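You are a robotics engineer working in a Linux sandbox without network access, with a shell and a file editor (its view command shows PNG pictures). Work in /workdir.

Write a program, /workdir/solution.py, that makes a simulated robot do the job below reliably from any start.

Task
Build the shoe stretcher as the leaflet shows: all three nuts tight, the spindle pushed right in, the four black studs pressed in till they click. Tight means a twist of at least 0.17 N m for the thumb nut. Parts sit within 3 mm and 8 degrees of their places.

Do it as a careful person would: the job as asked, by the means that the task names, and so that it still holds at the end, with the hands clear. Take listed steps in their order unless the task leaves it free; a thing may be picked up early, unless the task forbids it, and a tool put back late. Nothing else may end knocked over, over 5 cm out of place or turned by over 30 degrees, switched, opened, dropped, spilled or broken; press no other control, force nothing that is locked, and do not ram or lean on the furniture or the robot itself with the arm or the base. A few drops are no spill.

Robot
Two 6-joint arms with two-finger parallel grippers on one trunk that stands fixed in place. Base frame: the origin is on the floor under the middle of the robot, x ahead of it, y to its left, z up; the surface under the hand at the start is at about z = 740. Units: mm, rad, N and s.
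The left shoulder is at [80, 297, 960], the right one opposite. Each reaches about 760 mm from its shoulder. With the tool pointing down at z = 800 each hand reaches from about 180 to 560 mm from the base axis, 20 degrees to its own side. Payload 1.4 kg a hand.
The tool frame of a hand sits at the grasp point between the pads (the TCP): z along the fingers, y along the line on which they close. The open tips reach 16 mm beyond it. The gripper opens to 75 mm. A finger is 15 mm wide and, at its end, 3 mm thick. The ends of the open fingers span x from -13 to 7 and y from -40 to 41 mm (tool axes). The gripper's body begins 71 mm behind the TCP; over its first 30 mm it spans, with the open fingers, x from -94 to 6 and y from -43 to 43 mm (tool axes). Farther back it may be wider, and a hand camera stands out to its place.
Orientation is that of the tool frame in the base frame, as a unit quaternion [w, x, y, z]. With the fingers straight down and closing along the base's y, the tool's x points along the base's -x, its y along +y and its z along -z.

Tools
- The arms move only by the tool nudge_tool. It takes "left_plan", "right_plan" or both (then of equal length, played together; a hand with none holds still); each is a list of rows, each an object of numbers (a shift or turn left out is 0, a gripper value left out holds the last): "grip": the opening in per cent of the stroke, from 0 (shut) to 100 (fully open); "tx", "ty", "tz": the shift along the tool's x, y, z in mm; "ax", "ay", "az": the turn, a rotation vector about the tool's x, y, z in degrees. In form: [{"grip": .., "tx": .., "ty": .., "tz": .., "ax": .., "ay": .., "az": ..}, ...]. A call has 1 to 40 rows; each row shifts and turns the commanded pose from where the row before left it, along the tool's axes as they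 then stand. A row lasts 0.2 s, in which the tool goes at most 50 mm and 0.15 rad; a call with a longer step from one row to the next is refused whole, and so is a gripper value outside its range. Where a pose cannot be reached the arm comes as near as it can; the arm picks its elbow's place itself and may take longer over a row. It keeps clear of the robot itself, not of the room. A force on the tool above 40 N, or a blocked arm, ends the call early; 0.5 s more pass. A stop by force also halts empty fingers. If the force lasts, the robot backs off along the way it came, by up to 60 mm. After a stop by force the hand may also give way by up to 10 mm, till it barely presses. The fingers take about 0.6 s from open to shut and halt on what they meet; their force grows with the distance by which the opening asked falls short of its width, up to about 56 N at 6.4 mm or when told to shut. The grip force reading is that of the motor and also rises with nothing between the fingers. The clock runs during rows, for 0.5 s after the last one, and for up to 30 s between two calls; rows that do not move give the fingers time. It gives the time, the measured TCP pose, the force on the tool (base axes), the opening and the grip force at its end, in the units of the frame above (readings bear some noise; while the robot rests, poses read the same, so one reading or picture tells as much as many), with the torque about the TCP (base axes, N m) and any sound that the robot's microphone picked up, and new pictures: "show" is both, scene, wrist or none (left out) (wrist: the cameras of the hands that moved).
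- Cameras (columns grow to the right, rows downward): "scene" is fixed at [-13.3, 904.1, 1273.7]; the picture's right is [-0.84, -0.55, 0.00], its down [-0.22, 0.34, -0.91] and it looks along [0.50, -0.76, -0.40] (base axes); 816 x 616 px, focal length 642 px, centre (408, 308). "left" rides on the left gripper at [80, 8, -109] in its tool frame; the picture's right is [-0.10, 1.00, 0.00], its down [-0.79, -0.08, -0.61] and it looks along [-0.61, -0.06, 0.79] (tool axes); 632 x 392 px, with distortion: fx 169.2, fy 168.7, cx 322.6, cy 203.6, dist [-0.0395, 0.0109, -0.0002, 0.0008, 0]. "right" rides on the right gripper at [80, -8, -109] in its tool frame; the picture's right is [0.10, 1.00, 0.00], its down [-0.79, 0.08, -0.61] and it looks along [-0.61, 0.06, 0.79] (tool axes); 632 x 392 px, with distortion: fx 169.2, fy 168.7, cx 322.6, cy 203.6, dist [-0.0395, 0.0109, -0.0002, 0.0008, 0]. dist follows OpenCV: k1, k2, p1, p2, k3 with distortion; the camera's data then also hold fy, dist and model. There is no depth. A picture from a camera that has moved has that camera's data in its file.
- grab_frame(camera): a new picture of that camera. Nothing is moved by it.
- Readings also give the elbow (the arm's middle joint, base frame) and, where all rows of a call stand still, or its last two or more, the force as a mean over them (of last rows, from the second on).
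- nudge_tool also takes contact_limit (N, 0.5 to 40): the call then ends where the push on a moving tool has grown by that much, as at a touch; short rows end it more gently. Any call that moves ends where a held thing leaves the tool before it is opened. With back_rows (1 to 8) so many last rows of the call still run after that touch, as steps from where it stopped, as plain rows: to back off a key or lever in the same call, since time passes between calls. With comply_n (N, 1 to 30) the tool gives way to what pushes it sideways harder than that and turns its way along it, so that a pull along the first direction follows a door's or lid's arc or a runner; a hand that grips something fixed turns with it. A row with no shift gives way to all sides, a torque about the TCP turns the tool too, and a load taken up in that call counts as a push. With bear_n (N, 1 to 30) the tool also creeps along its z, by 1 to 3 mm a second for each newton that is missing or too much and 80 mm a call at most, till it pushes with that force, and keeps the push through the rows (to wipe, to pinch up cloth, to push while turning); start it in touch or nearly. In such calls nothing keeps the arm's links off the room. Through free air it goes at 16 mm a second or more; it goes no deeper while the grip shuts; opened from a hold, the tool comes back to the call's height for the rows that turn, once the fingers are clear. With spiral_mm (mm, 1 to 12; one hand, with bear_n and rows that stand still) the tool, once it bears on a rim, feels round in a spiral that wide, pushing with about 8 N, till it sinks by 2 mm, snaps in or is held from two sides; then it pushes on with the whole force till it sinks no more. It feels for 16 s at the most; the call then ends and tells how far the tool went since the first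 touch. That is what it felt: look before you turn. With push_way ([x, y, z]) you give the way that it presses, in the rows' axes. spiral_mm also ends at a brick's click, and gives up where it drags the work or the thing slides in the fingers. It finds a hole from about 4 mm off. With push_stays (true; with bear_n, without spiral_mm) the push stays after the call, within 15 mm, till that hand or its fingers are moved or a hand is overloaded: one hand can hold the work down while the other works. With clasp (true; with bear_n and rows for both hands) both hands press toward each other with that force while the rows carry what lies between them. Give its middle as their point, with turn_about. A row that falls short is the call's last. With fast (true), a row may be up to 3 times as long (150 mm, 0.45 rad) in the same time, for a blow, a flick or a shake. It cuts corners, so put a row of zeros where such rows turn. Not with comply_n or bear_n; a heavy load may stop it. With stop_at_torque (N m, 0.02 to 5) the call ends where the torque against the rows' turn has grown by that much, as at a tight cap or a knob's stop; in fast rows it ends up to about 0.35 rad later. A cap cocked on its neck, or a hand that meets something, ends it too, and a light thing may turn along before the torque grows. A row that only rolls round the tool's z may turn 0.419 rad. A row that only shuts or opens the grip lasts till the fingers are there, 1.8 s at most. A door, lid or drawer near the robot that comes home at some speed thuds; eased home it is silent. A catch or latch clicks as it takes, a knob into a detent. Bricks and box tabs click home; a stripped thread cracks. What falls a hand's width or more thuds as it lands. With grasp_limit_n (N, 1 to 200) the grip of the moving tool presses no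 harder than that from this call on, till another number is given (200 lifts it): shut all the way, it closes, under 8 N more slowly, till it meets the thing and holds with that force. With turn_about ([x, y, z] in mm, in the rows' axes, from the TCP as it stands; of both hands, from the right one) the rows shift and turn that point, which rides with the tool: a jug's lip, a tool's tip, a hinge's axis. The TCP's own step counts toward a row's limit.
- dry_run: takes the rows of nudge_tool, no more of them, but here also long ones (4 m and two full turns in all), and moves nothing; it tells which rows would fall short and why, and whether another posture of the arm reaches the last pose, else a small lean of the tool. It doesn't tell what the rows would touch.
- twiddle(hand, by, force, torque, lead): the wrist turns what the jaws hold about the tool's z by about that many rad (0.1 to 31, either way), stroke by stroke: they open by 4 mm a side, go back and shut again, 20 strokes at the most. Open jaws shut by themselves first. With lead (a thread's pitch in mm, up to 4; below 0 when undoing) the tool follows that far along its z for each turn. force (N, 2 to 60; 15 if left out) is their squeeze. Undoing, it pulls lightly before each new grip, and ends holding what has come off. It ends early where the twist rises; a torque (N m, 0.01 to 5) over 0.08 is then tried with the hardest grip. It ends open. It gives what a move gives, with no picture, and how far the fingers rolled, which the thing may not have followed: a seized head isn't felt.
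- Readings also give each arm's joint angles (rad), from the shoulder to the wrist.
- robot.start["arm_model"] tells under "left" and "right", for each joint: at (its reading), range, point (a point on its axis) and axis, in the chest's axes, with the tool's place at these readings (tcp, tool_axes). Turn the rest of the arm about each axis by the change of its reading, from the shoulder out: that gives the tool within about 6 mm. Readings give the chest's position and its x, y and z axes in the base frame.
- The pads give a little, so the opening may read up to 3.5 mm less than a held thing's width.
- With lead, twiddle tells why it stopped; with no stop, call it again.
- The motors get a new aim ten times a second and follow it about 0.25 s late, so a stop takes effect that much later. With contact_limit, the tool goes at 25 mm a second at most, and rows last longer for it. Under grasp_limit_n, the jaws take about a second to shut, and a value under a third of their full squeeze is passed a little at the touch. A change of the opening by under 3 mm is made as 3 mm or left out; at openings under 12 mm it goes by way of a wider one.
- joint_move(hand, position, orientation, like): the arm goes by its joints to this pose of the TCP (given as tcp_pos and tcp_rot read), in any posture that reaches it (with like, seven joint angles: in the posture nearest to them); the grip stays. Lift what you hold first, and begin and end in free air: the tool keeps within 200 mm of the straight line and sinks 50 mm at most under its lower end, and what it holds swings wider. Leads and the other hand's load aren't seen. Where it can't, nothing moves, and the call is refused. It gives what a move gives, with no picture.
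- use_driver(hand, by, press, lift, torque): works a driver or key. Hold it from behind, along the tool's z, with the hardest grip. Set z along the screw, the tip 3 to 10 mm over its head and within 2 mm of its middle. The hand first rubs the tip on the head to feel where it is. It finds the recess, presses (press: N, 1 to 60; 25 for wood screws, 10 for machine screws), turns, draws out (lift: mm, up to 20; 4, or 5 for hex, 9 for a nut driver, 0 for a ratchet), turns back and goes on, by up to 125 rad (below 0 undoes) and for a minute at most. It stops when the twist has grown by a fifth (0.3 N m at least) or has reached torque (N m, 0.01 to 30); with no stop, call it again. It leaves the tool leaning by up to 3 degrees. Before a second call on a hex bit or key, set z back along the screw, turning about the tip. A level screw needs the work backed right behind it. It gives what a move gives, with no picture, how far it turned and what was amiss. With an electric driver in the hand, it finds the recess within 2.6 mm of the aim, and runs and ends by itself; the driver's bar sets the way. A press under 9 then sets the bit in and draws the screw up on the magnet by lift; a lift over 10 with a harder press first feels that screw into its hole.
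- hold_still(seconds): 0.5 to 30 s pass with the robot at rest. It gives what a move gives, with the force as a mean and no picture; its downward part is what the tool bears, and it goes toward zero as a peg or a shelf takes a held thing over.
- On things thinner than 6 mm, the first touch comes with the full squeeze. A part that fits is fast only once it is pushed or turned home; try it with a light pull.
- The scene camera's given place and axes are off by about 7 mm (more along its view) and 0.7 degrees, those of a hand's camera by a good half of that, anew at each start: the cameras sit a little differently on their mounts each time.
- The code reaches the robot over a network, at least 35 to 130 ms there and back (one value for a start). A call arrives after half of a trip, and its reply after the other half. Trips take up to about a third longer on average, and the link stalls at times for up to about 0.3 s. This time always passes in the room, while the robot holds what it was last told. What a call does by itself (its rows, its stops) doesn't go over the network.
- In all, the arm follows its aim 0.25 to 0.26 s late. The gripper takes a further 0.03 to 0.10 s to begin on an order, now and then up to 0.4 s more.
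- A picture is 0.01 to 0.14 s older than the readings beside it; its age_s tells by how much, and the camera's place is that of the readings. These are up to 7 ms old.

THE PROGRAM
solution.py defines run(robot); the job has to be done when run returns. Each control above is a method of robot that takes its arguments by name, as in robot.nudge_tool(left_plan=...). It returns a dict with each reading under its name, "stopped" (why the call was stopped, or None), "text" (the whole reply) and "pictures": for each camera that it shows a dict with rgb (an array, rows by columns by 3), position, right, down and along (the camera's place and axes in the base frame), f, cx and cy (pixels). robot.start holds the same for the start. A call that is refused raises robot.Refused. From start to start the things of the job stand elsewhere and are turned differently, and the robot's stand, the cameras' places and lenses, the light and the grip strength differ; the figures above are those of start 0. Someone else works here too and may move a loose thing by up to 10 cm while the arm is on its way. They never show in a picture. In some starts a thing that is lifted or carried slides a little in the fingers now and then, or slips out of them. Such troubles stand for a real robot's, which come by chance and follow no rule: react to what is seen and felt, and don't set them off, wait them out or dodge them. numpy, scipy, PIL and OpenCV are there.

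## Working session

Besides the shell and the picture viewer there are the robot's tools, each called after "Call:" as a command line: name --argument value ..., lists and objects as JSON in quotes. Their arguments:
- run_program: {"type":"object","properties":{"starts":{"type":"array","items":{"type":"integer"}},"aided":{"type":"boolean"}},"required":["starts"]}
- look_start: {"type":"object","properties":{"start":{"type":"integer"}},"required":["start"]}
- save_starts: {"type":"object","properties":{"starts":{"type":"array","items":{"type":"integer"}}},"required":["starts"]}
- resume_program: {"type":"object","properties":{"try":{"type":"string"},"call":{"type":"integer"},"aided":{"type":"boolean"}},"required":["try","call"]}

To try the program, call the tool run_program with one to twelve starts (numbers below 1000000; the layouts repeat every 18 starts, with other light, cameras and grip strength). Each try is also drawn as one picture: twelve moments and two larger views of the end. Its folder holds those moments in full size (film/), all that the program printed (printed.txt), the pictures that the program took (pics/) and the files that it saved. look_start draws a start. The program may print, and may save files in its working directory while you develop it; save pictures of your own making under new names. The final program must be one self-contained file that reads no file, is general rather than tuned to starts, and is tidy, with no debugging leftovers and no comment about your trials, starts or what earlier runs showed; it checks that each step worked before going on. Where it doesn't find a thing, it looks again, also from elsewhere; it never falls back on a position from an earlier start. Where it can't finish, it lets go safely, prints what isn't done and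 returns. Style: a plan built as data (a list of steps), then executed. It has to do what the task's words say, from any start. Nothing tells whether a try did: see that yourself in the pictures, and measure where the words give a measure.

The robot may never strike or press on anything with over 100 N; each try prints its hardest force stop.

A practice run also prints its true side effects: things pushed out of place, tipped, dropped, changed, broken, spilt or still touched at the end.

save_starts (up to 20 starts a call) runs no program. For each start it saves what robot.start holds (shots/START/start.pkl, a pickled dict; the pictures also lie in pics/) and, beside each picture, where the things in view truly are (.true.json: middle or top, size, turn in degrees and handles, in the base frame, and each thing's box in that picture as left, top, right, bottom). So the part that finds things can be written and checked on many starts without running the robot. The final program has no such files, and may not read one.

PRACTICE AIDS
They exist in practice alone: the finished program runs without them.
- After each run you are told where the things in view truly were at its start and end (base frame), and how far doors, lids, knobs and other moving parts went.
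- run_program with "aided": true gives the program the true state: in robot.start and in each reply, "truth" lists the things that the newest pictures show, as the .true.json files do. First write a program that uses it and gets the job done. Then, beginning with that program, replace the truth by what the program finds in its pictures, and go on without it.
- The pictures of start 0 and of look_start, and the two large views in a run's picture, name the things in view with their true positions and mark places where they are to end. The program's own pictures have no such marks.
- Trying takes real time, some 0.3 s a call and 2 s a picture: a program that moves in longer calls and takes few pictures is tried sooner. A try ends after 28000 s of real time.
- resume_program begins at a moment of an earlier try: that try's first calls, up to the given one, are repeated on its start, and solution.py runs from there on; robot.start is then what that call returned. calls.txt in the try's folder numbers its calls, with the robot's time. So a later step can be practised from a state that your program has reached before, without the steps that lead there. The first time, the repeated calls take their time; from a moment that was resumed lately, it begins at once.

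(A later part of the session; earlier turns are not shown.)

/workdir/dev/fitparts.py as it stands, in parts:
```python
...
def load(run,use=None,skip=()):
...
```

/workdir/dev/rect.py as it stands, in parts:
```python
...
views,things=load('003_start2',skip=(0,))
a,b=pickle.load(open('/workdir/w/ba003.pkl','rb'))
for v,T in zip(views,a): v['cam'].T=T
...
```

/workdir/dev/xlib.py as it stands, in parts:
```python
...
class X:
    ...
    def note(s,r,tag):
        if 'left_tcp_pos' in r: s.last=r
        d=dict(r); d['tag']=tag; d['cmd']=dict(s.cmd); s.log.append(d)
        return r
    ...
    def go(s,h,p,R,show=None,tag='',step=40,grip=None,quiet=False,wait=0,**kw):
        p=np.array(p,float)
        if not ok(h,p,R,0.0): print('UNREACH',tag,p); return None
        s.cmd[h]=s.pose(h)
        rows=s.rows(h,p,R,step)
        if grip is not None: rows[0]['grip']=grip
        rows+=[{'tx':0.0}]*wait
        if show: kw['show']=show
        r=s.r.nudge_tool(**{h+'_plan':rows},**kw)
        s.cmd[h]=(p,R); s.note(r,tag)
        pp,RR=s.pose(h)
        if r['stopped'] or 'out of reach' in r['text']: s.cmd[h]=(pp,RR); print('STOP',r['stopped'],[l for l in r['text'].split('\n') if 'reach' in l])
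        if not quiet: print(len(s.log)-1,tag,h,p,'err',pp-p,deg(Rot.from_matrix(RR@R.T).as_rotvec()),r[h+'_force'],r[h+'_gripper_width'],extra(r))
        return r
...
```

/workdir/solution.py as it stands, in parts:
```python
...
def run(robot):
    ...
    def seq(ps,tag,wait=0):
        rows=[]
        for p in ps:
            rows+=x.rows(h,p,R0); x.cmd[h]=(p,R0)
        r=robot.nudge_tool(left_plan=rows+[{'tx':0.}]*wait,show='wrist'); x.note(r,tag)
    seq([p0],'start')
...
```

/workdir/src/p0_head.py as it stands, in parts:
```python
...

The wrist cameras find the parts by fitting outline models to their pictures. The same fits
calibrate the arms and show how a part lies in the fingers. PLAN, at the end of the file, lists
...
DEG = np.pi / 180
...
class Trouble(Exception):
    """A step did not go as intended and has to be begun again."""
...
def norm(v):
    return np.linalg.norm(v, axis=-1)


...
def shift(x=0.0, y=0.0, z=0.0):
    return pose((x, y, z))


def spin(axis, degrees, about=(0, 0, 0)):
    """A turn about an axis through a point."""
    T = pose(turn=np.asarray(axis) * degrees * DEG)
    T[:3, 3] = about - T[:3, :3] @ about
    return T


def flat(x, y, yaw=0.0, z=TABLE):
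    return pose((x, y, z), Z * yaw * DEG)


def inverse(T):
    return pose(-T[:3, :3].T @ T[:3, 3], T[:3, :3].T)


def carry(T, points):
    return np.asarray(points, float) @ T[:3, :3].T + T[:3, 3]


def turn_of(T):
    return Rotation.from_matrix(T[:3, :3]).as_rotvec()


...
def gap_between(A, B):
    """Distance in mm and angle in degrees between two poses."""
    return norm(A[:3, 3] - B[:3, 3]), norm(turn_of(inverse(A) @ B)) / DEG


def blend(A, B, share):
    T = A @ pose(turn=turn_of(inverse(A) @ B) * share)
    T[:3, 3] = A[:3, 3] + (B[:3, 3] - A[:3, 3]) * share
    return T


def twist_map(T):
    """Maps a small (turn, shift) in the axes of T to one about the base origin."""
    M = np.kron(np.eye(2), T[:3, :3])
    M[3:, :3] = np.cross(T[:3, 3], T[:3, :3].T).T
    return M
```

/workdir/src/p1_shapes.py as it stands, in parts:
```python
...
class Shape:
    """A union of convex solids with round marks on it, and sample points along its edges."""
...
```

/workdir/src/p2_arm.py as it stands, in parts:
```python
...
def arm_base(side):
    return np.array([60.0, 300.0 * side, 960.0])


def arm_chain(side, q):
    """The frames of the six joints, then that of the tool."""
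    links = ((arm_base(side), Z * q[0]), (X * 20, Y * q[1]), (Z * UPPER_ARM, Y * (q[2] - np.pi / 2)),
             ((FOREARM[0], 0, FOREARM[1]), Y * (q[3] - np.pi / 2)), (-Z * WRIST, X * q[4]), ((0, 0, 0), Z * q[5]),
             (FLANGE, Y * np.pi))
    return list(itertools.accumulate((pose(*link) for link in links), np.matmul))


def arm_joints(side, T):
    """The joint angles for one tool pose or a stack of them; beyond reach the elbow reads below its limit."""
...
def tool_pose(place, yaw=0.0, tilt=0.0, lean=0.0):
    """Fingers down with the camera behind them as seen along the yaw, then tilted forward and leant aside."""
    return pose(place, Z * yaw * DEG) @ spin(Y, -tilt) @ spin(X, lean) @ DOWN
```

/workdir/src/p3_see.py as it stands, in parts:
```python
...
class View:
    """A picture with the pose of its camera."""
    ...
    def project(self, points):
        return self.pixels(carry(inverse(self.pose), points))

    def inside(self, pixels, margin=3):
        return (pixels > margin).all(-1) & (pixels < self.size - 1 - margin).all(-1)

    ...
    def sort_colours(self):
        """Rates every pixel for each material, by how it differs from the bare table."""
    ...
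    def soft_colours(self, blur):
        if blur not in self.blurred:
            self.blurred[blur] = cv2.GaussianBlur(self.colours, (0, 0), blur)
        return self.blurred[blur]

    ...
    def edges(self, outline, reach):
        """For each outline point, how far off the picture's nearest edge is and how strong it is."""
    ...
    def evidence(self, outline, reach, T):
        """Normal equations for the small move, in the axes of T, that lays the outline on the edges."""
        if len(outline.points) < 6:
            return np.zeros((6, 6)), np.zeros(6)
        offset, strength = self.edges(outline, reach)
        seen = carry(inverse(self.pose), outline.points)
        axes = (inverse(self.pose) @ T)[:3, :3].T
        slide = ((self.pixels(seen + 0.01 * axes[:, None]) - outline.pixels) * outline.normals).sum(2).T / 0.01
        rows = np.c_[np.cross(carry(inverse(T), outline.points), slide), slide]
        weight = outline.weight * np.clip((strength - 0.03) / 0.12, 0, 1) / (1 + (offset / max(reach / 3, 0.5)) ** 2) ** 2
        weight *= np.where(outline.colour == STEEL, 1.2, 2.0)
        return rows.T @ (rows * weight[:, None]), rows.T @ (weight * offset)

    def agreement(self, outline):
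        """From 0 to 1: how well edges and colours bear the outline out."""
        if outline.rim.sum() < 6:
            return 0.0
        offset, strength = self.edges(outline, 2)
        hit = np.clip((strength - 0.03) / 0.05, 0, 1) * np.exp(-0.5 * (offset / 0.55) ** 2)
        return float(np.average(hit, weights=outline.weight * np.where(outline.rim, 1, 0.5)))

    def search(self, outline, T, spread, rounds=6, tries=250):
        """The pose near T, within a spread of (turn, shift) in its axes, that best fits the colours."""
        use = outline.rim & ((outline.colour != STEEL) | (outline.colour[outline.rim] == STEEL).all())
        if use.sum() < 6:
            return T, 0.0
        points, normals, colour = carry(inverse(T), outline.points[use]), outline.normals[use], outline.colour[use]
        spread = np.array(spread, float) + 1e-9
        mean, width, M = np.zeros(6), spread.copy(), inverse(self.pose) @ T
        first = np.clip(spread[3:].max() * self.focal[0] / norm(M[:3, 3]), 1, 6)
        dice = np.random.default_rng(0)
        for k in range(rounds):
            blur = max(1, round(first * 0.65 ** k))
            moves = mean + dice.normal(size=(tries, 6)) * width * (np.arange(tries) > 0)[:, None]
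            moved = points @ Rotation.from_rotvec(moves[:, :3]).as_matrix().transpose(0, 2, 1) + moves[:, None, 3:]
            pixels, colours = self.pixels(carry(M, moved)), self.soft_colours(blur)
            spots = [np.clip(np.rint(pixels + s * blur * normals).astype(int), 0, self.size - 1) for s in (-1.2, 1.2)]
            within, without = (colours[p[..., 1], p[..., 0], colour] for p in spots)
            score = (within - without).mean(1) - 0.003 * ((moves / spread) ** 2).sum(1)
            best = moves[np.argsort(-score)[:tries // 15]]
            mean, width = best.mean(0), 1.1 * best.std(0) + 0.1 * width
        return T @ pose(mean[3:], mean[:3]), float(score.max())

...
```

```bash
cd /workdir/src; python - <<'E'
s=open('p3_see.py').read()
i=s.index('    def search(')
s=s[:i]+'''    def search(self, outline, T, doubt, rounds=6, tries=250):
        """The pose near T that best fits the colours; doubt is a covariance of moves in the axes of T."""
        use = outline.rim & ((outline.colour != STEEL) | (outline.colour[outline.rim] == STEEL).all())
        if use.sum() < 6:
            return T
        points, normals, colour = carry(inverse(T), outline.points[use]), outline.normals[use], outline.colour[use]
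        root, M = np.linalg.cholesky(doubt + 1e-10 * np.eye(6)), inverse(self.pose) @ T
        first = np.clip(np.sqrt(np.diag(doubt)[3:].max()) * self.focal[0] / norm(M[:3, 3]), 1, 6)
        mean, width, dice = np.zeros(6), np.ones(6), np.random.default_rng(0)
        for k in range(rounds):
            blur = max(1, round(first * 0.65 ** k))
            draws = mean + dice.normal(size=(tries, 6)) * width
            moves = draws @ root.T
            moved = points @ Rotation.from_rotvec(moves[:, :3]).as_matrix().transpose(0, 2, 1) + moves[:, None, 3:]
            pixels, colours = self.pixels(carry(M, moved)), self.soft_colours(blur)
            spots = [np.clip(np.rint(pixels + s * blur * normals).astype(int), 0, self.size - 1) for s in (-1.2, 1.2)]
            within, without = (colours[p[..., 1], p[..., 0], colour] for p in spots)
            score = (within - without).mean(1) - 0.003 * (draws ** 2).sum(1)
            best = draws[np.argsort(-score)[:tries // 15]]
            mean, width = best.mean(0), 1.1 * best.std(0) + 0.1 * width
        return T @ nudge(root @ mean)

    def refine(self, shape, T, doubt, screens=(), reaches=(3, 2, 1.5)):
        """The pose near T that best fits the edges."""
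        moved = np.zeros(6)
        for reach in reaches:
            H, g = self.evidence(self.outline(shape, T, screens), reach, T)
            step = np.linalg.solve(np.eye(6) + doubt @ H, doubt @ (g + H @ moved)) - moved
            T, moved = T @ nudge(step), moved + step
        return T
'''
open('p3_see.py','w').write(s)
s=open('p0_head.py').read()
s=s.replace('''def twist_map(T):''','''def nudge(move):
    """The pose of a small move, given as (turn, shift)."""
    return pose(move[3:], move[:3])


def move_of(T):
    return np.r_[turn_of(T), T[:3, 3]]


def scatter(degrees, mm):
    """The covariance of a small move; each spread is one number or one for each axis."""
    return np.diag(np.r_[np.ones(3) * degrees * DEG, np.ones(3) * mm] ** 2)


def twist_map(T):''')
open('p0_head.py','w').write(s)
E
cat > p4_world.py <<'E'


# ---------------------------------------------------------------- what is known

def on_table(T, degrees, mm):
    """The covariance, in the axes of T, of sliding and turning on a level surface."""
    M = np.kron(np.eye(2), T[:3, :3].T)
    return M @ scatter((0.02, 0.02, degrees), (mm, mm, 0.03)) @ M.T


class Thing:
    """A part or fixture. Its holder is a hand, the frame or, on the table, None."""

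    def __init__(self, world, kind, T, doubt):
        self.world, self.kind, self.shape = world, kind, SHAPES[kind]
        self.slot = world.reserve(6)
        self.place(T, doubt)

    def place(self, T, doubt, holder=None):
        self.holder, self.local = holder, inverse(holder.pose()) @ T if holder else T
        self.world.doubt[self.slot, :] = self.world.doubt[:, self.slot] = 0
        self.unsettle(doubt)

    def unsettle(self, doubt):
        self.world.doubt[self.slot, self.slot] += doubt

    def pose(self):
        return self.holder.pose() @ self.local if self.holder else self.local

    def sway(self):
        """How the thing moves with each unknown of the world."""
        J = self.holder.sway() if self.holder else np.zeros((6, len(self.world.doubt)))
        J[:, self.slot] += twist_map(self.pose())
        return J

    def play(self, degrees, mm):
        """The covariance of the ways in which it may have been moved."""
        if isinstance(self.holder, Arm):
            return scatter(degrees, mm / 2)
        return scatter(degrees / 4, mm / 4) if self.holder else on_table(self.pose(), degrees, mm)


class Arm:
    """An arm's readings, and the calibration that turns them into the true pose of its tool."""

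    SPREAD = np.r_[[1.2 * DEG] * 5, 2.5 * DEG, [2.0] * 3, [0.25 * DEG] * 3, [1.0] * 3, np.array([0.1, 0.3, 0.4]) * DEG]
    SAG_JOINTS, SAG = (1, 3, 4), np.array([0.06, 0.45, 0.85]) * DEG
    SLACK = scatter(0.13, 0.45)

    def __init__(self, world, name):
        self.world, self.name, self.side = world, name, SIDES[name]
        self.slot, self.slack = world.reserve(len(self.SPREAD)), world.reserve(6)
        world.doubt[self.slot, self.slot] = np.diag(self.SPREAD ** 2)
        world.doubt[self.slack, self.slack] = self.SLACK
        self.reading, self.opening, self.mount, self.known = None, 75.0, None, None

    def read(self, reply):
        w, x, y, z = reply[f"{self.name}_tcp_rot"]
        reading = pose(reply[f"{self.name}_tcp_pos"], Rotation.from_quat([x, y, z, w]).as_matrix())
        if self.reading is not None:
            mm, degrees = gap_between(self.reading, reading)
            keep, world = np.exp(-0.15 * np.sqrt(mm + 3 * degrees)), self.world
            world.errors[self.slack] *= keep
            world.doubt[self.slack, :] *= keep
            world.doubt[:, self.slack] *= keep
            world.doubt[self.slack, self.slack] += (1 - keep ** 2) * self.SLACK
        self.reading, self.opening, self.known = reading, reply[f"{self.name}_gripper_width"], None
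        self.force = np.array(reply[f"{self.name}_force"], float)
        self.torque = np.array(reply[f"{self.name}_ft_torque"], float)

    def _terms(self, q):
        """The stand's pose, the joints' errors, the tool's offset and the levers of the hand's weight."""
        errors, frames = self.world.errors[self.slot], arm_chain(self.side, q)
        tilt = np.r_[self.world.errors[self.world.tilt], 0]
        stand = shift(*errors[6:9]) @ spin(tilt, 1 / DEG, arm_base(0))
        weight = carry(frames[5], -70 * Z)
        levers = np.array([np.cross(Z, weight - frames[j][:3, 3]) @ frames[j][:3, int(j < 4)] / 100
                           for j in self.SAG_JOINTS])
        offsets = errors[:6].copy()
        offsets[list(self.SAG_JOINTS)] += levers * (self.SAG + errors[15:])
        return stand, offsets, nudge(errors[9:15] + self.world.errors[self.slack]), levers

    def pose(self):
        if self.known is None:
            q = arm_joints(self.side, self.reading)
            stand, offsets, tool, levers = self._terms(q)
            frames = [stand @ F for F in arm_chain(self.side, q + offsets)]
            T, J = frames[6] @ tool, np.zeros((6, len(self.world.doubt)))
            joints = np.array([twist_map(F)[:, axis] for F, axis in zip(frames, (2, 1, 1, 1, 0, 2))]).T
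            J[:, self.world.tilt] = twist_map(pose(arm_base(0)))[:, :2]
            J[:, self.slot] = np.c_[joints, np.eye(6)[:, 3:], twist_map(T), joints[:, self.SAG_JOINTS] * levers]
            J[:, self.slack] = twist_map(T)
            self.known = T, J
        return self.known[0]

    def sway(self):
        self.pose()
        return self.known[1].copy()

    def reading_for(self, T):
        """What the arm reads when its tool truly is at T."""
        stand, offsets, tool, _ = self._terms(arm_joints(self.side, T))
        return arm_chain(self.side, arm_joints(self.side, inverse(stand) @ T @ inverse(tool)) - offsets)[6]

    def bodies(self, T=None):
        T = self.pose() if T is None else T
        return [(FINGERS[s], T @ shift(y=s * self.opening / 2)) for s in FINGERS] + [(PALM, T)]

    def find_mount(self, picture):
        """Where the camera sits on the hand, from the outline of the open fingers."""
        view = View(picture)
        view.pose = inverse(self.reading) @ view.pose
        level = np.log(view.image).mean(2)
        view.colours = np.dstack([level < np.median(level[330:380, 300:350]) + 0.45] * HOLE).astype(np.float32)
        *fingers, palm = self.bodies(np.eye(4))
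        both = Shape([(carry(T, corners), BLACK) for shape, T in fingers for corners in shape.corners], crease=179)
        lever = twist_map(view.pose)
        doubt = lever @ scatter(0.25, 3.5) @ lever.T
        T = view.search(view.outline(both, np.eye(4), [palm]), np.eye(4), doubt)
        self.mount = inverse(view.refine(both, T, doubt, [palm], (3, 2, 1.5, 1.5))) @ view.pose


class World:
    """A Kalman filter over the errors of both arms and the poses of all things."""

    MODEL_ERROR = scatter(0.12, 0.12)
    MATCH = 0.5

    def __init__(self, room=200):
        self.errors, self.doubt, self.used = np.zeros(room), np.zeros((room, room)), 0
        self.tilt = self.reserve(2)
        self.doubt[self.tilt, self.tilt] = np.eye(2) * DEG ** 2
        self.arms, self.things = [], []

    def reserve(self, count):
        self.used += count
        return slice(self.used - count, self.used)

    def screens(self, but=None):
        return [body for arm in self.arms for body in arm.bodies()] + \
            [(thing.shape, thing.pose()) for thing in self.things if thing is not but]

    def view(self, arm, picture):
        view = View(picture)
        view.pose = arm.pose() @ arm.mount
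        view.sort_colours()
        return view

    def track(self, arm, view, thing, wide=True):
        """Fits a thing to a picture and learns from it. True: seen; False: not there; None: out of sight."""
        T, screens, shape = thing.pose(), self.screens(thing), thing.shape
        outline = view.outline(shape, T, screens)
        if outline.rim.sum() < 12:
            return None
        J = twist_map(inverse(T)) @ (thing.sway() - arm.sway())
        best = (0, T, 0)
        for play in (0, thing.play(3, 3), thing.play(10, 10))[:3 if wide else 1]:
            doubt = 2 * J @ self.doubt @ J.T + play + self.MODEL_ERROR
            unsure = np.sqrt(np.diag(doubt)[3:].max()) + shape.radius * np.sqrt(np.diag(doubt)[:3].max())
            found = view.search(outline, T, doubt) if unsure * view.focal[0] > 2 * norm(T[:3, 3] - view.pose[:3, 3]) else T
            found = view.refine(shape, found, doubt, screens)
            score = view.agreement(view.outline(shape, found, screens))
            if score > best[0] + 0.05:
                best = (score, found, play)
            if score > self.MATCH + 0.15:
                break
        thing.score, found, play = best
        if thing.score < self.MATCH:
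            return False
        H, g = view.evidence(view.outline(shape, found, screens), 1.5, found)
        soften = np.linalg.inv(np.eye(6) + H @ self.MODEL_ERROR)
        H, g = soften @ H, soften @ (g + H @ move_of(inverse(T) @ found))
        thing.unsettle(play)
        expected = J @ self.doubt @ J.T
        gain = np.linalg.inv(np.eye(6) + H @ expected)
        if (gain @ g) @ expected @ (gain @ g) > 30:
            thing.unsettle(thing.play(3, 3))
            gain = np.linalg.inv(np.eye(6) + H @ J @ self.doubt @ J.T)
        reach = self.doubt @ J.T
        self.doubt -= reach @ gain @ H @ reach.T
        self.doubt = (self.doubt + self.doubt.T) / 2
        self.correct(reach @ gain @ g)
        view.pose = arm.pose() @ arm.mount
        return True

    def correct(self, change):
        self.errors += change
        for thing in self.things:
            thing.local = thing.local @ nudge(change[thing.slot])
        for arm in self.arms:
            arm.known = None
E
cat > p5_hand.py <<'E'


# ---------------------------------------------------------------- moving

class Hand(Arm):
    """Moves one arm. Goals are true poses; the aim is the commanded pose, in the arm's own reckoning."""

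    def __init__(self, world, name, robot):
        super().__init__(world, name)
        self.robot, self.load = robot, None
        self.read(robot.start)
        self.aim = self.reading
        self.find_mount(robot.start["pictures"][name])

    def call(self, control, **options):
        reply = getattr(self.robot, control)(**options)
        for arm in self.world.arms:
            arm.read(reply)
        self.text, self.stopped = reply["text"], reply["stopped"]
        self.picture = (reply.get("pictures") or {}).get(self.name)
        self.short = "out of reach" in self.text
        if self.stopped or self.short:
            self.aim = self.reading
        if self.load and ("left the tool" in self.text):
            raise Trouble(f"the {self.load.kind} slipped out")

    def rows(self, aims, pace):
        """Rows that lead through the aims, each with the aim at which it ends."""
        here = self.aim
        for aim in aims:
            mm, degrees = gap_between(here, aim)
            count, start = max(1, int(np.ceil(max(mm / pace, degrees / min(8, pace / 2)) - 1e-6))), here
            for k in range(1, count + 1):
                there = blend(start, aim, k / count)
                move = move_of(inverse(here) @ there) / np.repeat([DEG, 1], 3)
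                yield dict(zip(("ax", "ay", "az", "tx", "ty", "tz"), move.tolist())), there
                here = there

    def go(self, goals, pace=35, grip=None, look=False, **options):
        """Goes through true poses at so many mm a row. False if it was stopped on the way."""
        return self.drive([self.reading_for(T) for T in goals], pace, grip, look, **options)

    def drive(self, aims, pace=35, grip=None, look=False, **options):
        steps = list(self.rows(aims, pace))
        if grip is not None:
            steps[0][0]["grip"] = float(np.clip(grip / 0.75, 0, 100))
        for first in range(0, len(steps), 40):
            part = steps[first:first + 40]
            if look and first + 40 >= len(steps):
                options["show"] = "wrist"
            self.aim = part[-1][1]
            self.call("nudge_tool", **{f"{self.name}_plan": [row for row, _ in part]}, **options)
            if self.stopped or self.short:
                return False
        return True

    def grip(self, width, look=False, **options):
        self.drive([self.aim], grip=width, look=look, **options)

    def look(self, *wanted):
        """Updates the things near the camera; tells which of the wanted ones are where they should be."""
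        world = self.world
        picture = self.picture or self.robot.grab_frame(camera=self.name)["pictures"][self.name]
        self.view, self.picture = world.view(self, picture), None
        eye = self.view.pose[:3, 3]
        others = [t for t in world.things if t not in wanted and norm(t.pose()[:3, 3] - eye) < 380]
        others.sort(key=lambda t: norm(t.pose()[:3, 3] - eye) / np.sqrt(t.shape.radius))
        seen = {t: world.track(self, self.view, t) for t in wanted}
        for thing in others[:7]:
            world.track(self, self.view, thing, wide=False)
        return [seen[t] for t in wanted]
E
cat > build.py <<'E'
import sys,glob
parts=''.join(open(f).read() for f in sorted(glob.glob('/workdir/src/p[0-9]*.py')))
open('/workdir/dev/core.py','w').write(parts)
if len(sys.argv)>1:
    extra=''.join('\n\n'+open(f'/workdir/src/{a}.py').read() for a in sys.argv[1:] if a!='final')
    open('/workdir/solution.py','w').write(parts+extra)
E
cat > /workdir/src/lab.py <<'E'
import pickle, time, os
np.set_printoptions(precision=2,suppress=True,linewidth=200)
NAMES={'stretcher frame':'frame','heel block':'heel','wedge':'wedge','brass bearing':'bearing','link plate':'link','thumb nut':'nut','pressure stud':'stud','spindle board':'board','plug block':'rack','spindle':'spindle','left toe block':'left toe','right toe block':'right toe'}
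def truepose(t):
    k=NAMES[t['name']]; x,y,z=t['centre']
    return flat(x,y,t['yaw'],764. if k=='spindle' else t['foot_top_z'][0])
def drawview(view,objs,sc=2,screens=()):
    im=cv2.resize(np.clip(view.image[...,::-1]-20,0,255).astype(np.uint8),None,fx=sc,fy=sc,interpolation=cv2.INTER_CUBIC)
    for k,(sh,T) in enumerate(objs):
        o=view.outline(sh,T,[b for j,b in enumerate(objs) if j!=k]+list(screens),spacing=2.5)
        for (u,v),r in zip((o.pixels+.5)*sc-.5,o.rim): cv2.circle(im,(int(u*16),int(v*16)),10,(0,255,0) if r else (255,0,255),-1,cv2.LINE_AA,4)
    return im
class Tap:
    def __init__(s,robot): s.robot=robot; s.start=robot.start; s.Refused=robot.Refused; s.n=0; s.truth=list(robot.start.get('truth',[])); s.log=[('start',{},robot.start)]; s.last=robot.start
    def __getattr__(s,name):
        def f(**k):
            r=getattr(s.robot,name)(**k); s.n+=1; s.log.append((name,k,r)); s.last=r
            if r.get('truth'): s.truth=r['truth']
            ex=[l for l in r['text'].split('\n') if l.strip() and not any(l.startswith(k) for k in ['t:','left_','right_','chest','left joints allow','right joints allow'])]
            if ex and name!='grab_frame': print('   #%d'%s.n,name,' | '.join(ex))
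            return r
        return f
    def save(s): pickle.dump(s.log,open('log.pkl','wb'))
_look=Hand.look
def look(self,*wanted):
    t0=time.process_time()
    for t in self.world.things: t.score=None
    out=_look(self,*wanted); w=self.world
    print('   look#%d'%self.robot.n,self.name[0],[t.kind for t in wanted],out,' '.join(f'{t.kind}:{t.score:.2f}' for t in w.things if t.score is not None),'%.2fs'%(time.process_time()-t0))
    os.makedirs('v',exist_ok=True)
    if not getattr(self.robot,'replay',0): cv2.imwrite('v/%03d.jpg'%self.robot.n,drawview(self.view,[(t.shape,t.pose()) for t in w.things],2,[b for a in w.arms for b in a.bodies()])[:560],[1,88])
    return out
Hand.look=look
def seed(world,truth):
    for t in truth:
        k=NAMES.get(t['name'])
        if k and not any(u.kind==k and norm(u.pose()[:2,3]-t['centre'][:2])<12 for u in world.things):
            T=truepose(t); d=on_table(T,.6,1.)
            if k in('spindle','link','stud'): d=d+scatter(.3,.3)
            world.things.append(Thing(world,k,T,d))
def setup(robot):
    w=World(); L,R=Hand(w,'left',robot),Hand(w,'right',robot); w.arms=[L,R]; L.picture=R.picture=None; seed(w,robot.truth); return w,L,R
def show(T): return f'{T[:3,3]} rot {turn_of(T)/DEG}'
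E
cd /workdir; python src/build.py; cat > dev/t2.py <<'E'
import sys,time; t0=time.time()
from core import *
exec(open('/workdir/src/lab.py').read()); print(time.time()-t0)
L=pickle.load(open('/workdir/runs/003_start2/log.pkl','rb'))
class Rb: start=L[0]; truth=sum((r.get('truth',[]) for r in L),[]); n=0
os.chdir('/workdir/w'); rb=Rb(); w,l,r_=setup(rb); print(l.mount[:3,3],r_.mount[:3,3])
for i,r in enumerate(L[1:],1):
    if 'left_tcp_pos' not in r: continue
    for a in w.arms: a.read(r)
    for a in w.arms:
        if a.name in r.get('pictures',{}):
            rb.n=i; a.picture=r['pictures'][a.name]; T0=a.pose(); a.look(); print('      shift',move_of(inverse(T0)@a.pose())/np.repeat([DEG,1],3), gap_between(a.reading_for(a.pose()),a.reading))
for a in w.arms: print(w.errors[a.slot]/np.r_[[DEG]*6,1,1,1,[DEG]*3,1,1,1,[DEG]*3])
print(w.errors[:2]/DEG)
E
cd dev; export OMP_NUM_THREADS=1 OPENBLAS_NUM_THREADS=1; python t2.py
```

```text
1.0414628982543945
[  77.22    9.19 -103.58] [  79.48   -8.72 -106.98]
   look#2 l [] [] bearing:0.75 wedge:0.80 heel:0.16 link:0.25 spindle:0.39 board:0.76 0.26s
      shift [-1.73 -4.    2.14  5.86 -3.92 -9.02] (np.float64(0.1700629772796773), np.float64(0.04402899396790403))
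   look#3 l [] [] bearing:0.30 wedge:0.35 heel:0.51 link:0.40 spindle:0.84 board:0.84 0.18s
      shift [ 0.5   0.26 -0.24  1.14  0.45  6.16] (np.float64(0.16528029391395654), np.float64(0.04433686955333647))
   look#4 l [] [] bearing:0.70 wedge:0.60 spindle:0.39 board:0.91 0.13s
      shift [ 0.66  0.35  0.21  0.39 -1.04  2.88] (np.float64(0.17158681802120154), np.float64(0.04730661886599057))
   look#5 l [] [] wedge:0.33 heel:0.90 link:0.79 spindle:0.58 board:0.93 0.18s
      shift [-0.05  0.64  0.08  0.65 -0.25 -0.78] (np.float64(0.13805733149570046), np.float64(0.03758524226715046))
   look#6 l [] [] heel:0.82 link:0.23 spindle:0.56 board:0.50 0.14s
      shift [-0.54  0.06  0.45  0.26  4.33  1.33] (np.float64(0.14108413898196895), np.float64(0.03208458653382807))
   look#7 l [] [] bearing:0.80 wedge:0.70 heel:0.87 link:0.63 spindle:0.63 board:0.71 0.18s
      shift [ 0.85 -0.2  -0.49 -1.06  2.2  -0.53] (np.float64(0.13083441929290393), np.float64(0.032878009588096294))
   look#8 l [] [] heel:0.15 0.04s
      shift [0. 0. 0. 0. 0. 0.] (np.float64(0.12588595893763202), np.float64(0.029484809756309682))
   look#9 l [] [] wedge:0.72 heel:0.93 link:0.73 spindle:0.38 board:0.71 0.12s
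      shift [ 0.25  0.27 -0.18  0.11  1.41  1.39] (np.float64(0.15861717610654813), np.float64(0.04076975842270021))
   look#10 l [] [] wedge:0.85 heel:0.89 spindle:0.83 board:0.74 0.10s
      shift [ 0.39  0.05 -0.17 -0.52 -0.29  0.63] (np.float64(0.1254940226878302), np.float64(0.032025778209430124))
   look#11 l [] [] heel:0.92 spindle:0.67 board:0.89 0.08s
      shift [ 0.18  0.27  0.11  0.33  0.18 -0.15] (np.float64(0.10926500296499889), np.float64(0.028218246697463038))
   look#12 l [] [] bearing:0.82 wedge:0.74 link:0.63 spindle:0.57 board:0.86 0.12s
      shift [ 0.39  0.18 -0.    0.05  1.53 -0.  ] (np.float64(0.10074468934781715), np.float64(0.026863359185655192))
   look#13 l [] [] bearing:0.84 wedge:0.79 link:0.74 spindle:0.41 board:0.91 0.11s
      shift [ 0.19 -0.17 -0.05 -1.02 -0.03 -1.16] (np.float64(0.08865113329814871), np.float64(0.0232132302593566))
   look#14 l [] [] wedge:0.21 heel:0.83 spindle:0.58 board:0.93 0.10s
      shift [-0.23  0.33  0.24  0.51  0.02 -0.66] (np.float64(0.06052309300165099), np.float64(0.01643290320974747))
   look#15 l [] [] frame:0.91 link:0.22 spindle:0.43 board:0.75 0.24s
      shift [-0.25  0.65 -0.18 -0.8   3.14  5.14] (np.float64(0.12911272449927486), np.float64(0.037477275274297166))
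   look#16 l [] [] frame:0.23 link:0.64 spindle:0.36 board:0.08 0.12s
      shift [ 0.01 -0.05 -0.01 -0.4  -0.15  0.32] (np.float64(0.10462834553186666), np.float64(0.03181223765584464))
   look#17 l [] [] frame:0.81 bearing:0.85 link:0.92 spindle:0.60 board:0.59 0.12s
      shift [ 0.22 -0.06 -0.07  1.16 -0.71  2.14] (np.float64(0.10596515959440164), np.float64(0.030494718316083323))
   look#18 l [] [] spindle:0.65 board:0.77 0.08s
      shift [ 0.03 -0.01  0.24  0.48  0.19  1.55] (np.float64(0.076812940360203), np.float64(0.020794457157897836))
   look#19 l [] [] link:0.78 spindle:0.35 board:0.89 0.06s
      shift [-0.11 -0.1   0.04 -1.03 -0.2   0.6 ] (np.float64(0.1118054628462003), np.float64(0.02764998699730186))
   look#20 l [] [] spindle:0.74 board:0.88 0.07s
      shift [ 0.05  0.01  0.11 -0.08  0.04  0.22] (np.float64(0.08220801373957015), np.float64(0.025458903557706015))
   look#21 l [] [] frame:0.84 bearing:0.49 link:0.54 spindle:0.50 rack:0.84 board:0.96 0.12s
      shift [ 0.18  0.26  0.08 -0.4  -0.49  0.33] (np.float64(0.10558204430298528), np.float64(0.034117945905175126))
   look#22 l [] [] frame:0.89 bearing:0.70 0.07s
      shift [0.15 0.06 0.03 0.65 0.75 0.16] (np.float64(0.09823066720689612), np.float64(0.032223628187520295))
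   look#23 l [] [] frame:0.69 bearing:0.71 link:0.57 spindle:0.73 rack:0.85 board:0.83 0.13s
      shift [ 0.41  0.47  0.14 -0.17 -0.09 -0.12] (np.float64(0.0785558828915349), np.float64(0.026422171085932106))
   look#24 l [] [] frame:0.80 left toe:0.83 right toe:0.86 rack:0.89 0.12s
      shift [ 0.03  0.37 -0.07  0.31  0.81  0.94] (np.float64(0.09676390441753913), np.float64(0.033161002691147815))
   look#25 l [] [] frame:0.72 left toe:0.81 right toe:0.84 rack:0.89 0.11s
      shift [ 0.04  0.05 -0.03 -0.86  0.33  0.8 ] (np.float64(0.09213919508378941), np.float64(0.02937907044773912))
   look#26 l [] [] frame:0.78 left toe:0.71 right toe:0.87 rack:0.95 0.10s
      shift [ 0.29  0.15  0.1  -0.27 -1.    0.36] (np.float64(0.08332557467760184), np.float64(0.027620282063955497))
   look#28 r [] [] frame:0.71 left toe:0.50 right toe:0.38 link:0.60 board:0.92 0.21s
      shift [ 0.01  0.33 -2.19  4.28 -1.    6.74] (np.float64(0.03520374915369526), np.float64(0.008870298576186311))
   look#29 r [] [] frame:0.77 link:0.73 spindle:0.47 rack:0.90 board:0.94 0.21s
      shift [-1.05 -0.48 -0.05 -0.61 -2.26  0.31] (np.float64(0.03325989636618377), np.float64(0.007963893775313851))
   look#30 r [] [] frame:0.47 link:0.88 spindle:0.62 board:0.92 0.09s
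      shift [-0.12 -0.02 -0.31 -1.5   0.03  0.25] (np.float64(0.03553687413504851), np.float64(0.008332514898295423))
   look#31 r [] [] frame:0.78 left toe:0.80 right toe:0.81 bearing:0.85 link:0.60 0.17s
      shift [-0.29  0.54 -0.4  -0.45  1.4   0.18] (np.float64(0.04186543096105842), np.float64(0.009846259106560784))
   look#32 r [] [] frame:0.90 left toe:0.83 right toe:0.26 0.08s
      shift [ 0.03  0.21 -0.07 -1.39 -0.37 -0.36] (np.float64(0.016641427673445796), np.float64(0.005579303328083247))
   look#33 r [] [] left toe:0.85 right toe:0.78 0.07s
      shift [ 0.15  0.19 -0.02  0.92  0.04 -0.02] (np.float64(0.04539364929148524), np.float64(0.011118314572326154))
   look#34 r [] [] frame:0.89 left toe:0.74 right toe:0.86 nut:0.87 nut:0.70 rack:0.93 0.12s
      shift [-0.13 -0.02  0.15 -0.26 -0.02  0.21] (np.float64(0.025712911903533635), np.float64(0.006632831294895547))
   look#35 r [] [] frame:0.88 left toe:0.80 right toe:0.76 nut:0.94 nut:0.95 rack:0.94 0.13s
      shift [ 0.03  0.13  0.   -0.47  0.46  0.29] (np.float64(0.023845154479869988), np.float64(0.005870874361794744))
   look#36 r [] [] left toe:0.83 right toe:0.81 nut:0.78 nut:0.85 rack:0.92 0.10s
      shift [ 0.18  0.18 -0.17  1.17 -0.13 -0.5 ] (np.float64(0.031197461010274322), np.float64(0.009587792589112892))
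   look#37 r [] [] left toe:0.90 right toe:0.89 nut:0.92 rack:0.95 0.09s
      shift [ 0.27  0.07  0.06 -0.82 -0.81  0.19] (np.float64(0.03872323092772767), np.float64(0.010477628670427971))
   look#38 r [] [] left toe:0.83 right toe:0.79 0.07s
      shift [ 0.1   0.02  0.06 -0.46 -1.24  0.11] (np.float64(0.040456302692013495), np.float64(0.010081969477693698))
   look#39 r [] [] left toe:0.75 0.05s
      shift [ 0.01 -0.03 -0.02 -0.2  -0.53 -0.03] (np.float64(0.036921942423942346), np.float64(0.009353808012078997))
   look#40 r [] [] frame:0.83 left toe:0.74 right toe:0.89 nut:0.43 nut:0.88 nut:0.96 0.12s
      shift [ 0.2   0.14  0.07 -0.66 -0.57 -0.02] (np.float64(0.01959099753210525), np.float64(0.004932779230177361))
   look#41 r [] [] frame:0.82 left toe:0.78 right toe:0.84 nut:0.93 nut:0.91 0.11s
      shift [-0.03 -0.05  0.03 -0.1   0.24  0.16] (np.float64(0.035875529046059375), np.float64(0.00868343521186705))
   look#42 r [] [] frame:0.84 left toe:0.74 right toe:0.80 stud:0.97 stud:1.00 stud:0.99 rack:0.96 0.15s
      shift [-0.03  0.03  0.1  -0.46 -0.93 -0.3 ] (np.float64(0.020289972054976717), np.float64(0.004736037620253144))
   look#43 r [] [] frame:0.92 left toe:0.71 right toe:0.86 stud:0.86 stud:0.75 rack:0.95 0.16s
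      shift [ 0.12 -0.    0.11  0.17 -0.33  0.08] (np.float64(0.020406016242519445), np.float64(0.004748624898183469))
   look#45 l [] [] frame:0.87 link:0.69 spindle:0.38 board:0.73 0.12s
      shift [ 0.06  0.07 -0.01 -0.21  0.77 -0.07] (np.float64(0.07715684881145696), np.float64(0.02486913009950351))
[-0.16  0.02  0.34 -0.67  0.46 -2.07 -2.78 -2.38 -0.14 -0.13 -0.48  0.    0.55  0.22  1.13  0.07  0.11  0.87]
[-0.12  1.19 -0.41  0.61  0.77  2.59  0.37 -0.1  -0.36  0.06 -0.12 -0.03 -0.11 -0.38  0.76 -0.03  0.2  -0.17]
[ 0.01 -1.28]
```

```bash
cd /workdir/src; python - <<'E'
s=open('p3_see.py').read()
s=s.replace("weight *= np.where(outline.colour == STEEL, 1.2, 2.0)","weight *= np.where(outline.colour == STEEL, 1.2, 2.0) * min(1, 4 / np.sqrt(len(weight)))")
open('p3_see.py','w').write(s)
s=open('p4_world.py').read()
s=s.replace("""        soften = np.linalg.inv(np.eye(6) + H @ self.MODEL_ERROR)
""","""        pixel = norm(T[:3, 3] - view.pose[:3, 3]) / view.focal[0]
        soften = np.linalg.inv(np.eye(6) + H @ scatter(0.2 * pixel / shape.radius / DEG, 0.1 * pixel))
""")
s=s.replace("    MODEL_ERROR = scatter(0.12, 0.12)\n","").replace("play + self.MODEL_ERROR","play + scatter(0.15, 0.2)")
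open('p4_world.py','w').write(s)
s=open('p5_hand.py').read()
i=s.index("        others = [")
s=s[:i]+'''        near = [t for t in world.things if t not in wanted and norm(t.pose()[:3, 3] - eye) < 400
                and self.view.inside(self.view.project(t.pose()[:3, 3]))]
        near.sort(key=lambda t: norm(t.pose()[:3, 3] - eye) / t.shape.radius)
        for thing in near[:6]:
            world.track(self, self.view, thing, wide=False)
        for thing in wanted:
            thing.unsettle(thing.play(0.3, 0.5))
        return [world.track(self, self.view, thing) for thing in wanted]
'''
open('p5_hand.py','w').write(s)
E
python build.py; cd ../dev; export OMP_NUM_THREADS=1 OPENBLAS_NUM_THREADS=1; python t2.py | sed 's/(np.*//' | paste - - | cut -c1-190
```

```text
0.8680675029754639	[  77.19    9.24 -103.6 ] [  79.51   -8.75 -106.94]
   look#2 l [] [] frame:0.71 wedge:0.29 heel:0.77 link:0.43 spindle:0.40 board:0.73 0.39s	      shift [-0.87 -3.41  2.16  5.53  0.65 -7.76] 
   look#3 l [] [] frame:0.85 wedge:0.96 heel:0.80 link:0.39 spindle:0.90 board:0.88 0.31s	      shift [ 0.48  0.29  0.29 -0.9  -0.15  5.45] 
   look#4 l [] [] bearing:0.71 wedge:0.68 spindle:0.49 board:0.89 0.18s	      shift [ 0.5   0.27 -0.04 -0.11 -1.2   0.83] 
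   look#5 l [] [] wedge:0.71 heel:0.90 spindle:0.58 board:0.93 0.17s	      shift [ 0.04  0.22  0.14  0.87  0.11 -0.09] 
   look#6 l [] [] heel:0.87 link:0.76 spindle:0.67 board:0.93 0.22s	      shift [-0.17  0.4   0.41 -0.6   1.98  0.96] 
   look#7 l [] [] bearing:0.82 wedge:0.54 heel:0.82 link:0.44 spindle:0.22 board:0.72 0.16s	      shift [ 0.48 -0.22 -0.26 -0.03  1.21 -0.72] 
   look#8 l [] [] heel:0.85 0.04s	      shift [-0.03  0.12  0.15  0.65  0.54 -0.05] 
   look#9 l [] [] wedge:0.31 heel:0.92 link:0.72 spindle:0.37 board:0.68 0.14s	      shift [-0.06  0.03 -0.15  0.16  1.09  0.62] 
   look#10 l [] [] wedge:0.88 heel:0.89 spindle:0.88 board:0.78 0.13s	      shift [ 0.29 -0.   -0.15 -0.17  0.12 -0.26] 
   look#11 l [] [] heel:0.92 0.04s	      shift [-0.01  0.02  0.03  0.2   0.25 -0.02] 
   look#12 l [] [] bearing:0.87 wedge:0.61 link:0.65 spindle:0.54 board:0.88 0.15s	      shift [-0.1   0.2  -0.09 -0.99  0.55 -1.04] 
   look#13 l [] [] frame:0.85 bearing:0.81 wedge:0.35 link:0.75 board:0.90 0.16s	      shift [-0.16 -0.27 -0.01 -0.71  0.09 -0.63] 
   look#14 l [] [] wedge:0.43 heel:0.82 spindle:0.58 board:0.93 0.11s	      shift [-0.1   0.19  0.1   0.2  -0.41 -0.33] 
   look#15 l [] [] frame:0.92 link:0.95 spindle:0.53 nut:0.86 nut:0.83 board:0.90 0.24s	      shift [-0.1   0.43 -0.25 -1.03  2.08  4.48] 
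   look#16 l [] [] link:0.68 spindle:0.40 0.13s	      shift [-0.02  0.09  0.08  0.85  0.63  0.07] 
   look#17 l [] [] frame:0.82 bearing:0.86 link:0.87 nut:0.69 0.14s	      shift [-0.24  0.03 -0.17 -0.69 -0.49  0.75] 
   look#18 l [] [] spindle:0.64 0.09s	      shift [ 0.01  0.    0.03  0.42 -0.26  0.21] 
   look#19 l [] [] link:0.77 spindle:0.73 board:0.91 0.11s	      shift [-0.03  0.06  0.06 -0.13 -0.25  0.38] 
   look#20 l [] []  0.02s	      shift [0. 0. 0. 0. 0. 0.] 
   look#21 l [] [] frame:0.84 bearing:0.51 link:0.65 spindle:0.50 rack:0.85 board:0.97 0.17s	      shift [ 0.08  0.03  0.09 -0.23 -0.33  0.13] 
   look#22 l [] [] frame:0.83 bearing:0.40 stud:0.92 rack:0.86 0.13s	      shift [-0.18  0.15 -0.08  0.27  0.75 -0.04] 
   look#23 l [] [] frame:0.72 bearing:0.73 link:0.59 spindle:0.71 rack:0.82 board:0.84 0.20s	      shift [ 0.19  0.15  0.09  0.18 -0.92 -0.53] 
   look#24 l [] [] frame:0.81 left toe:0.83 right toe:0.84 nut:0.76 nut:0.80 rack:0.90 0.21s	      shift [-0.07  0.22 -0.07  0.24  0.57  0.15] 
   look#25 l [] [] frame:0.75 left toe:0.81 right toe:0.84 bearing:0.92 nut:0.67 rack:0.90 0.21s	      shift [-0.05 -0.01 -0.09 -0.49 -0.07  0.04] 
   look#26 l [] [] frame:0.77 left toe:0.71 right toe:0.88 nut:0.81 nut:0.77 rack:0.94 0.20s	      shift [ 0.15  0.02  0.08 -0.25 -1.04 -0.15] 
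   look#28 r [] [] frame:0.73 left toe:0.73 bearing:0.87 link:0.60 board:0.93 0.32s	      shift [-0.41  0.94 -2.32  1.97 -1.61  5.47] 
   look#29 r [] [] frame:0.77 bearing:0.93 link:0.72 spindle:0.47 board:0.95 0.29s	      shift [-0.36 -0.26  0.11  0.03 -0.62  0.67] 
   look#30 r [] [] frame:0.65 bearing:0.90 link:0.87 spindle:0.61 board:0.92 0.17s	      shift [-0.11 -0.04 -0.34 -0.75  0.63  0.23] 
   look#31 r [] [] frame:0.78 left toe:0.79 bearing:0.85 link:0.61 board:0.83 0.25s	      shift [-0.2   0.25 -0.35 -0.09  1.49  0.04] 
   look#32 r [] [] left toe:0.83 right toe:0.82 0.18s	      shift [ 0.01 -0.04 -0.04 -0.83 -1.07  0.03] 
   look#33 r [] [] left toe:0.85 0.06s	      shift [ 0.05  0.07 -0.03  0.91 -0.01 -0.11] 
   look#34 r [] [] frame:0.89 left toe:0.74 right toe:0.86 nut:0.87 nut:0.69 rack:0.94 0.20s	      shift [-0.08 -0.07  0.13 -0.17 -0.08  0.1 ] 
   look#35 r [] [] frame:0.88 left toe:0.79 right toe:0.76 stud:0.92 nut:0.94 nut:0.96 0.21s	      shift [ 0.    0.05  0.   -0.53  0.39  0.27] 
   look#36 r [] [] left toe:0.83 right toe:0.81 stud:0.97 nut:0.83 nut:0.85 rack:0.91 0.18s	      shift [ 0.11  0.14 -0.15  1.12 -0.26 -0.31] 
   look#37 r [] [] left toe:0.90 right toe:0.88 stud:0.94 nut:0.90 0.14s	      shift [ 0.15  0.03  0.05 -0.82 -0.8   0.24] 
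   look#38 r [] [] left toe:0.83 right toe:0.78 0.10s	      shift [ 0.06 -0.04  0.04 -0.51 -1.18  0.2 ] 
   look#39 r [] [] left toe:0.75 0.05s	      shift [ 0.   -0.03 -0.02 -0.09 -0.47 -0.01] 
   look#40 r [] [] frame:0.72 left toe:0.74 right toe:0.88 link:0.82 nut:0.43 nut:0.84 0.19s	      shift [ 0.22  0.04  0.1  -0.53 -0.6  -0.02] 
   look#41 r [] [] frame:0.81 left toe:0.78 right toe:0.84 link:0.84 nut:0.90 nut:0.91 0.21s	      shift [-0.06 -0.07  0.06 -0.24  0.2   0.36] 
   look#42 r [] [] frame:0.82 left toe:0.74 right toe:0.81 stud:0.98 stud:0.99 rack:0.96 0.19s	      shift [ 0.03 -0.01  0.08 -0.32 -0.93 -0.3 ] 
   look#43 r [] [] frame:0.91 left toe:0.71 right toe:0.86 stud:0.86 stud:0.76 rack:0.96 0.19s	      shift [ 0.11 -0.    0.1   0.23 -0.3   0.03] 
   look#45 l [] [] link:0.69 spindle:0.37 board:0.76 0.09s	      shift [-0.08  0.05  0.01 -0.01  0.2  -0.27] 
[-0.2   0.1   0.48 -0.89  0.5  -2.13 -1.72 -1.85 -0.06 -0.   -0.38  0.01  0.19  0.09  0.12  0.05  0.09  0.5 ]	[-0.16  1.   -0.23  0.48  0.77  2.61  0.86  0.32 -0.24  0.06 -0.05 -0.01 -0.17 -
[-0.04 -1.14]	
```

```bash
cd /workdir/src; python - <<'E'
s=open('p4_world.py').read()
i=s.index("        best = (0, T, 0)"); j=s.index("        thing.score, found, play = best")
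s=s[:i]+'''        best, pixel = (0, T, 0), norm(T[:3, 3] - view.pose[:3, 3]) / view.focal[0]
        tries = [(0, False), (0, True)] + [(thing.play(size, size), True) for size in (3, 10) if wide]
        for play, search in tries:
            doubt = 2 * J @ self.doubt @ J.T + play + scatter(0.15, 0.2)
            found = view.refine(shape, view.search(outline, T, doubt) if search else T, doubt, screens)
            score = view.agreement(view.outline(shape, found, screens))
            if score > best[0] + 0.03:
                best = (score, found, play)
            if score > self.MATCH + 0.2:
                break
'''+s[j:]
s=s.replace("        pixel = norm(T[:3, 3] - view.pose[:3, 3]) / view.focal[0]\n        soften","        soften")
open('p4_world.py','w').write(s)
s=open('p5_hand.py').read()
s=s.replace('''    def grip(self,''','''    def sweep(self, A, B):
        """Poses from A to B along which the joints turn evenly and the height changes evenly."""
        qa, qb = arm_joints(self.side, A), arm_joints(self.side, B)
        count = int(np.abs(qb - qa).max() / 0.12) + 1
        path = []
        for share in np.arange(1, count) / count:
            T = arm_chain(self.side, qa + (qb - qa) * share)[6]
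            T[2, 3] = A[2, 3] + (B[2, 3] - A[2, 3]) * share
            path.append(T)
        return path + [B]

    def travel(self, goal, height, **options):
        here = self.pose()
        A, B = (shift(z=max(0, height - T[2, 3])) @ T for T in (here, goal))
        return self.go([A, *self.sweep(A, B), goal], **options)

    def grip(self,''')
open('p5_hand.py','w').write(s)
E
cat > lab2.py <<'E'
SEAT={'left toe':shift(80,22,4),'right toe':shift(80,-22,4),'bearing':shift(27,0,4),'wedge':shift(71.5,0,4),'heel':shift(-92.1,0,4),'link':shift(27,0,35)}
def get(w,kind,i=0): return [t for t in w.things if t.kind==kind][i]
def state(h,tag,t=None,goal=None):
    s=f'#{h.robot.n} {tag} F{h.force} M{h.torque} w{h.opening} aim-read{h.aim[:3,3]-h.reading[:3,3]}'
    if t is not None: s+=f' off(rot,pos) {move_of(inverse(goal)@t.pose())/np.repeat([DEG,1],3)}'
    print(s)
def sync(h):
    h.call('joint_move',hand=h.name,position=h.reading[:3,3].tolist(),orientation=np.roll(Rotation.from_matrix(h.reading[:3,:3]).as_quat(),1).tolist()); 
def pick(h,t,G,opening,lift=40):
    h.travel(shift(z=45)@t.pose()@G,860,grip=opening,look=True); h.look(t)
    h.go([shift(z=8)@t.pose()@G],pace=15); h.go([t.pose()@G],pace=4); state(h,'at grasp',h,t.pose()@G)
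    h.grip(0); state(h,'gripped')
    T=t.pose(); t.place(T,scatter(2,1.5),h); h.load=t
    h.go([shift(z=lift)@h.pose()],pace=15,look=True); h.look(t); state(h,'lifted'); print('  in hand',move_of(G@t.local)/np.repeat([DEG,1],3))
def aimat(h,t,T): return T@inverse(t.local)
def release(h,t,holder,opening,up=50):
    T=t.pose(); h.load=None; t.place(T,scatter(.7,.7),holder); h.grip(opening); h.aim=h.aim
    if holder: holder.unsettle(holder.play(1,1))
    h.go([shift(z=up)@h.pose()],pace=12,look=True); h.look(*([holder] if holder else []),t)
def hover(h,t,f,goal,n=2):
    for k in range(n):
        h.go([aimat(h,t,f.pose()@goal)],pace=4,look=True); h.look(f,t); state(h,'hover',t,f.pose()@goal)
def way(h): return (h.pose()[:3,:3].T@-Z).tolist()
def press(h,n,rows=3,look=True,**k):
    h.call('nudge_tool',**{h.name+'_plan':[{'tz':0.}]*rows},bear_n=n,push_way=way(h),show='wrist' if look else 'none',**k); h.aim=h.reading
E
cat > exp.py <<'E'
def run(robot):
    robot=Tap(robot); w,L,R=setup(robot)
    try:
        for h,p,yaw in [(R,(330,-250,900),0),(R,(330,-120,880),40),(R,(400,-300,860),-40),(R,(330,-330,860),70)]:
            h.travel(tool_pose(p,yaw,10),800,look=True); h.look()
        f=get(w,'frame')
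        for name,s,gx in (('right toe',-1,-52),('left toe',1,-52)):
            t=get(w,name)
            pick(R,t,tool_pose((gx,s*.5,29),180),42)
            goal=shift(z=47+4)@SEAT[name]
            R.travel(aimat(R,t,f.pose()@shift(z=8)@goal),840,look=True); R.look(f,t)
            hover(R,t,f,goal)
            press(R,10,spiral_mm=4); f.unsettle(f.play(1,1)); R.look(f,t); state(R,'spiral',t,f.pose()@SEAT[name])
            press(R,10,rows=10); f.unsettle(f.play(1,1)); R.look(f,t); state(R,'press',t,f.pose()@SEAT[name])
            release(R,t,f,34); state(R,'released',t,f.pose()@SEAT[name])
    finally: robot.save()
E
python build.py lab lab2 exp
```

```text
(no output)
```

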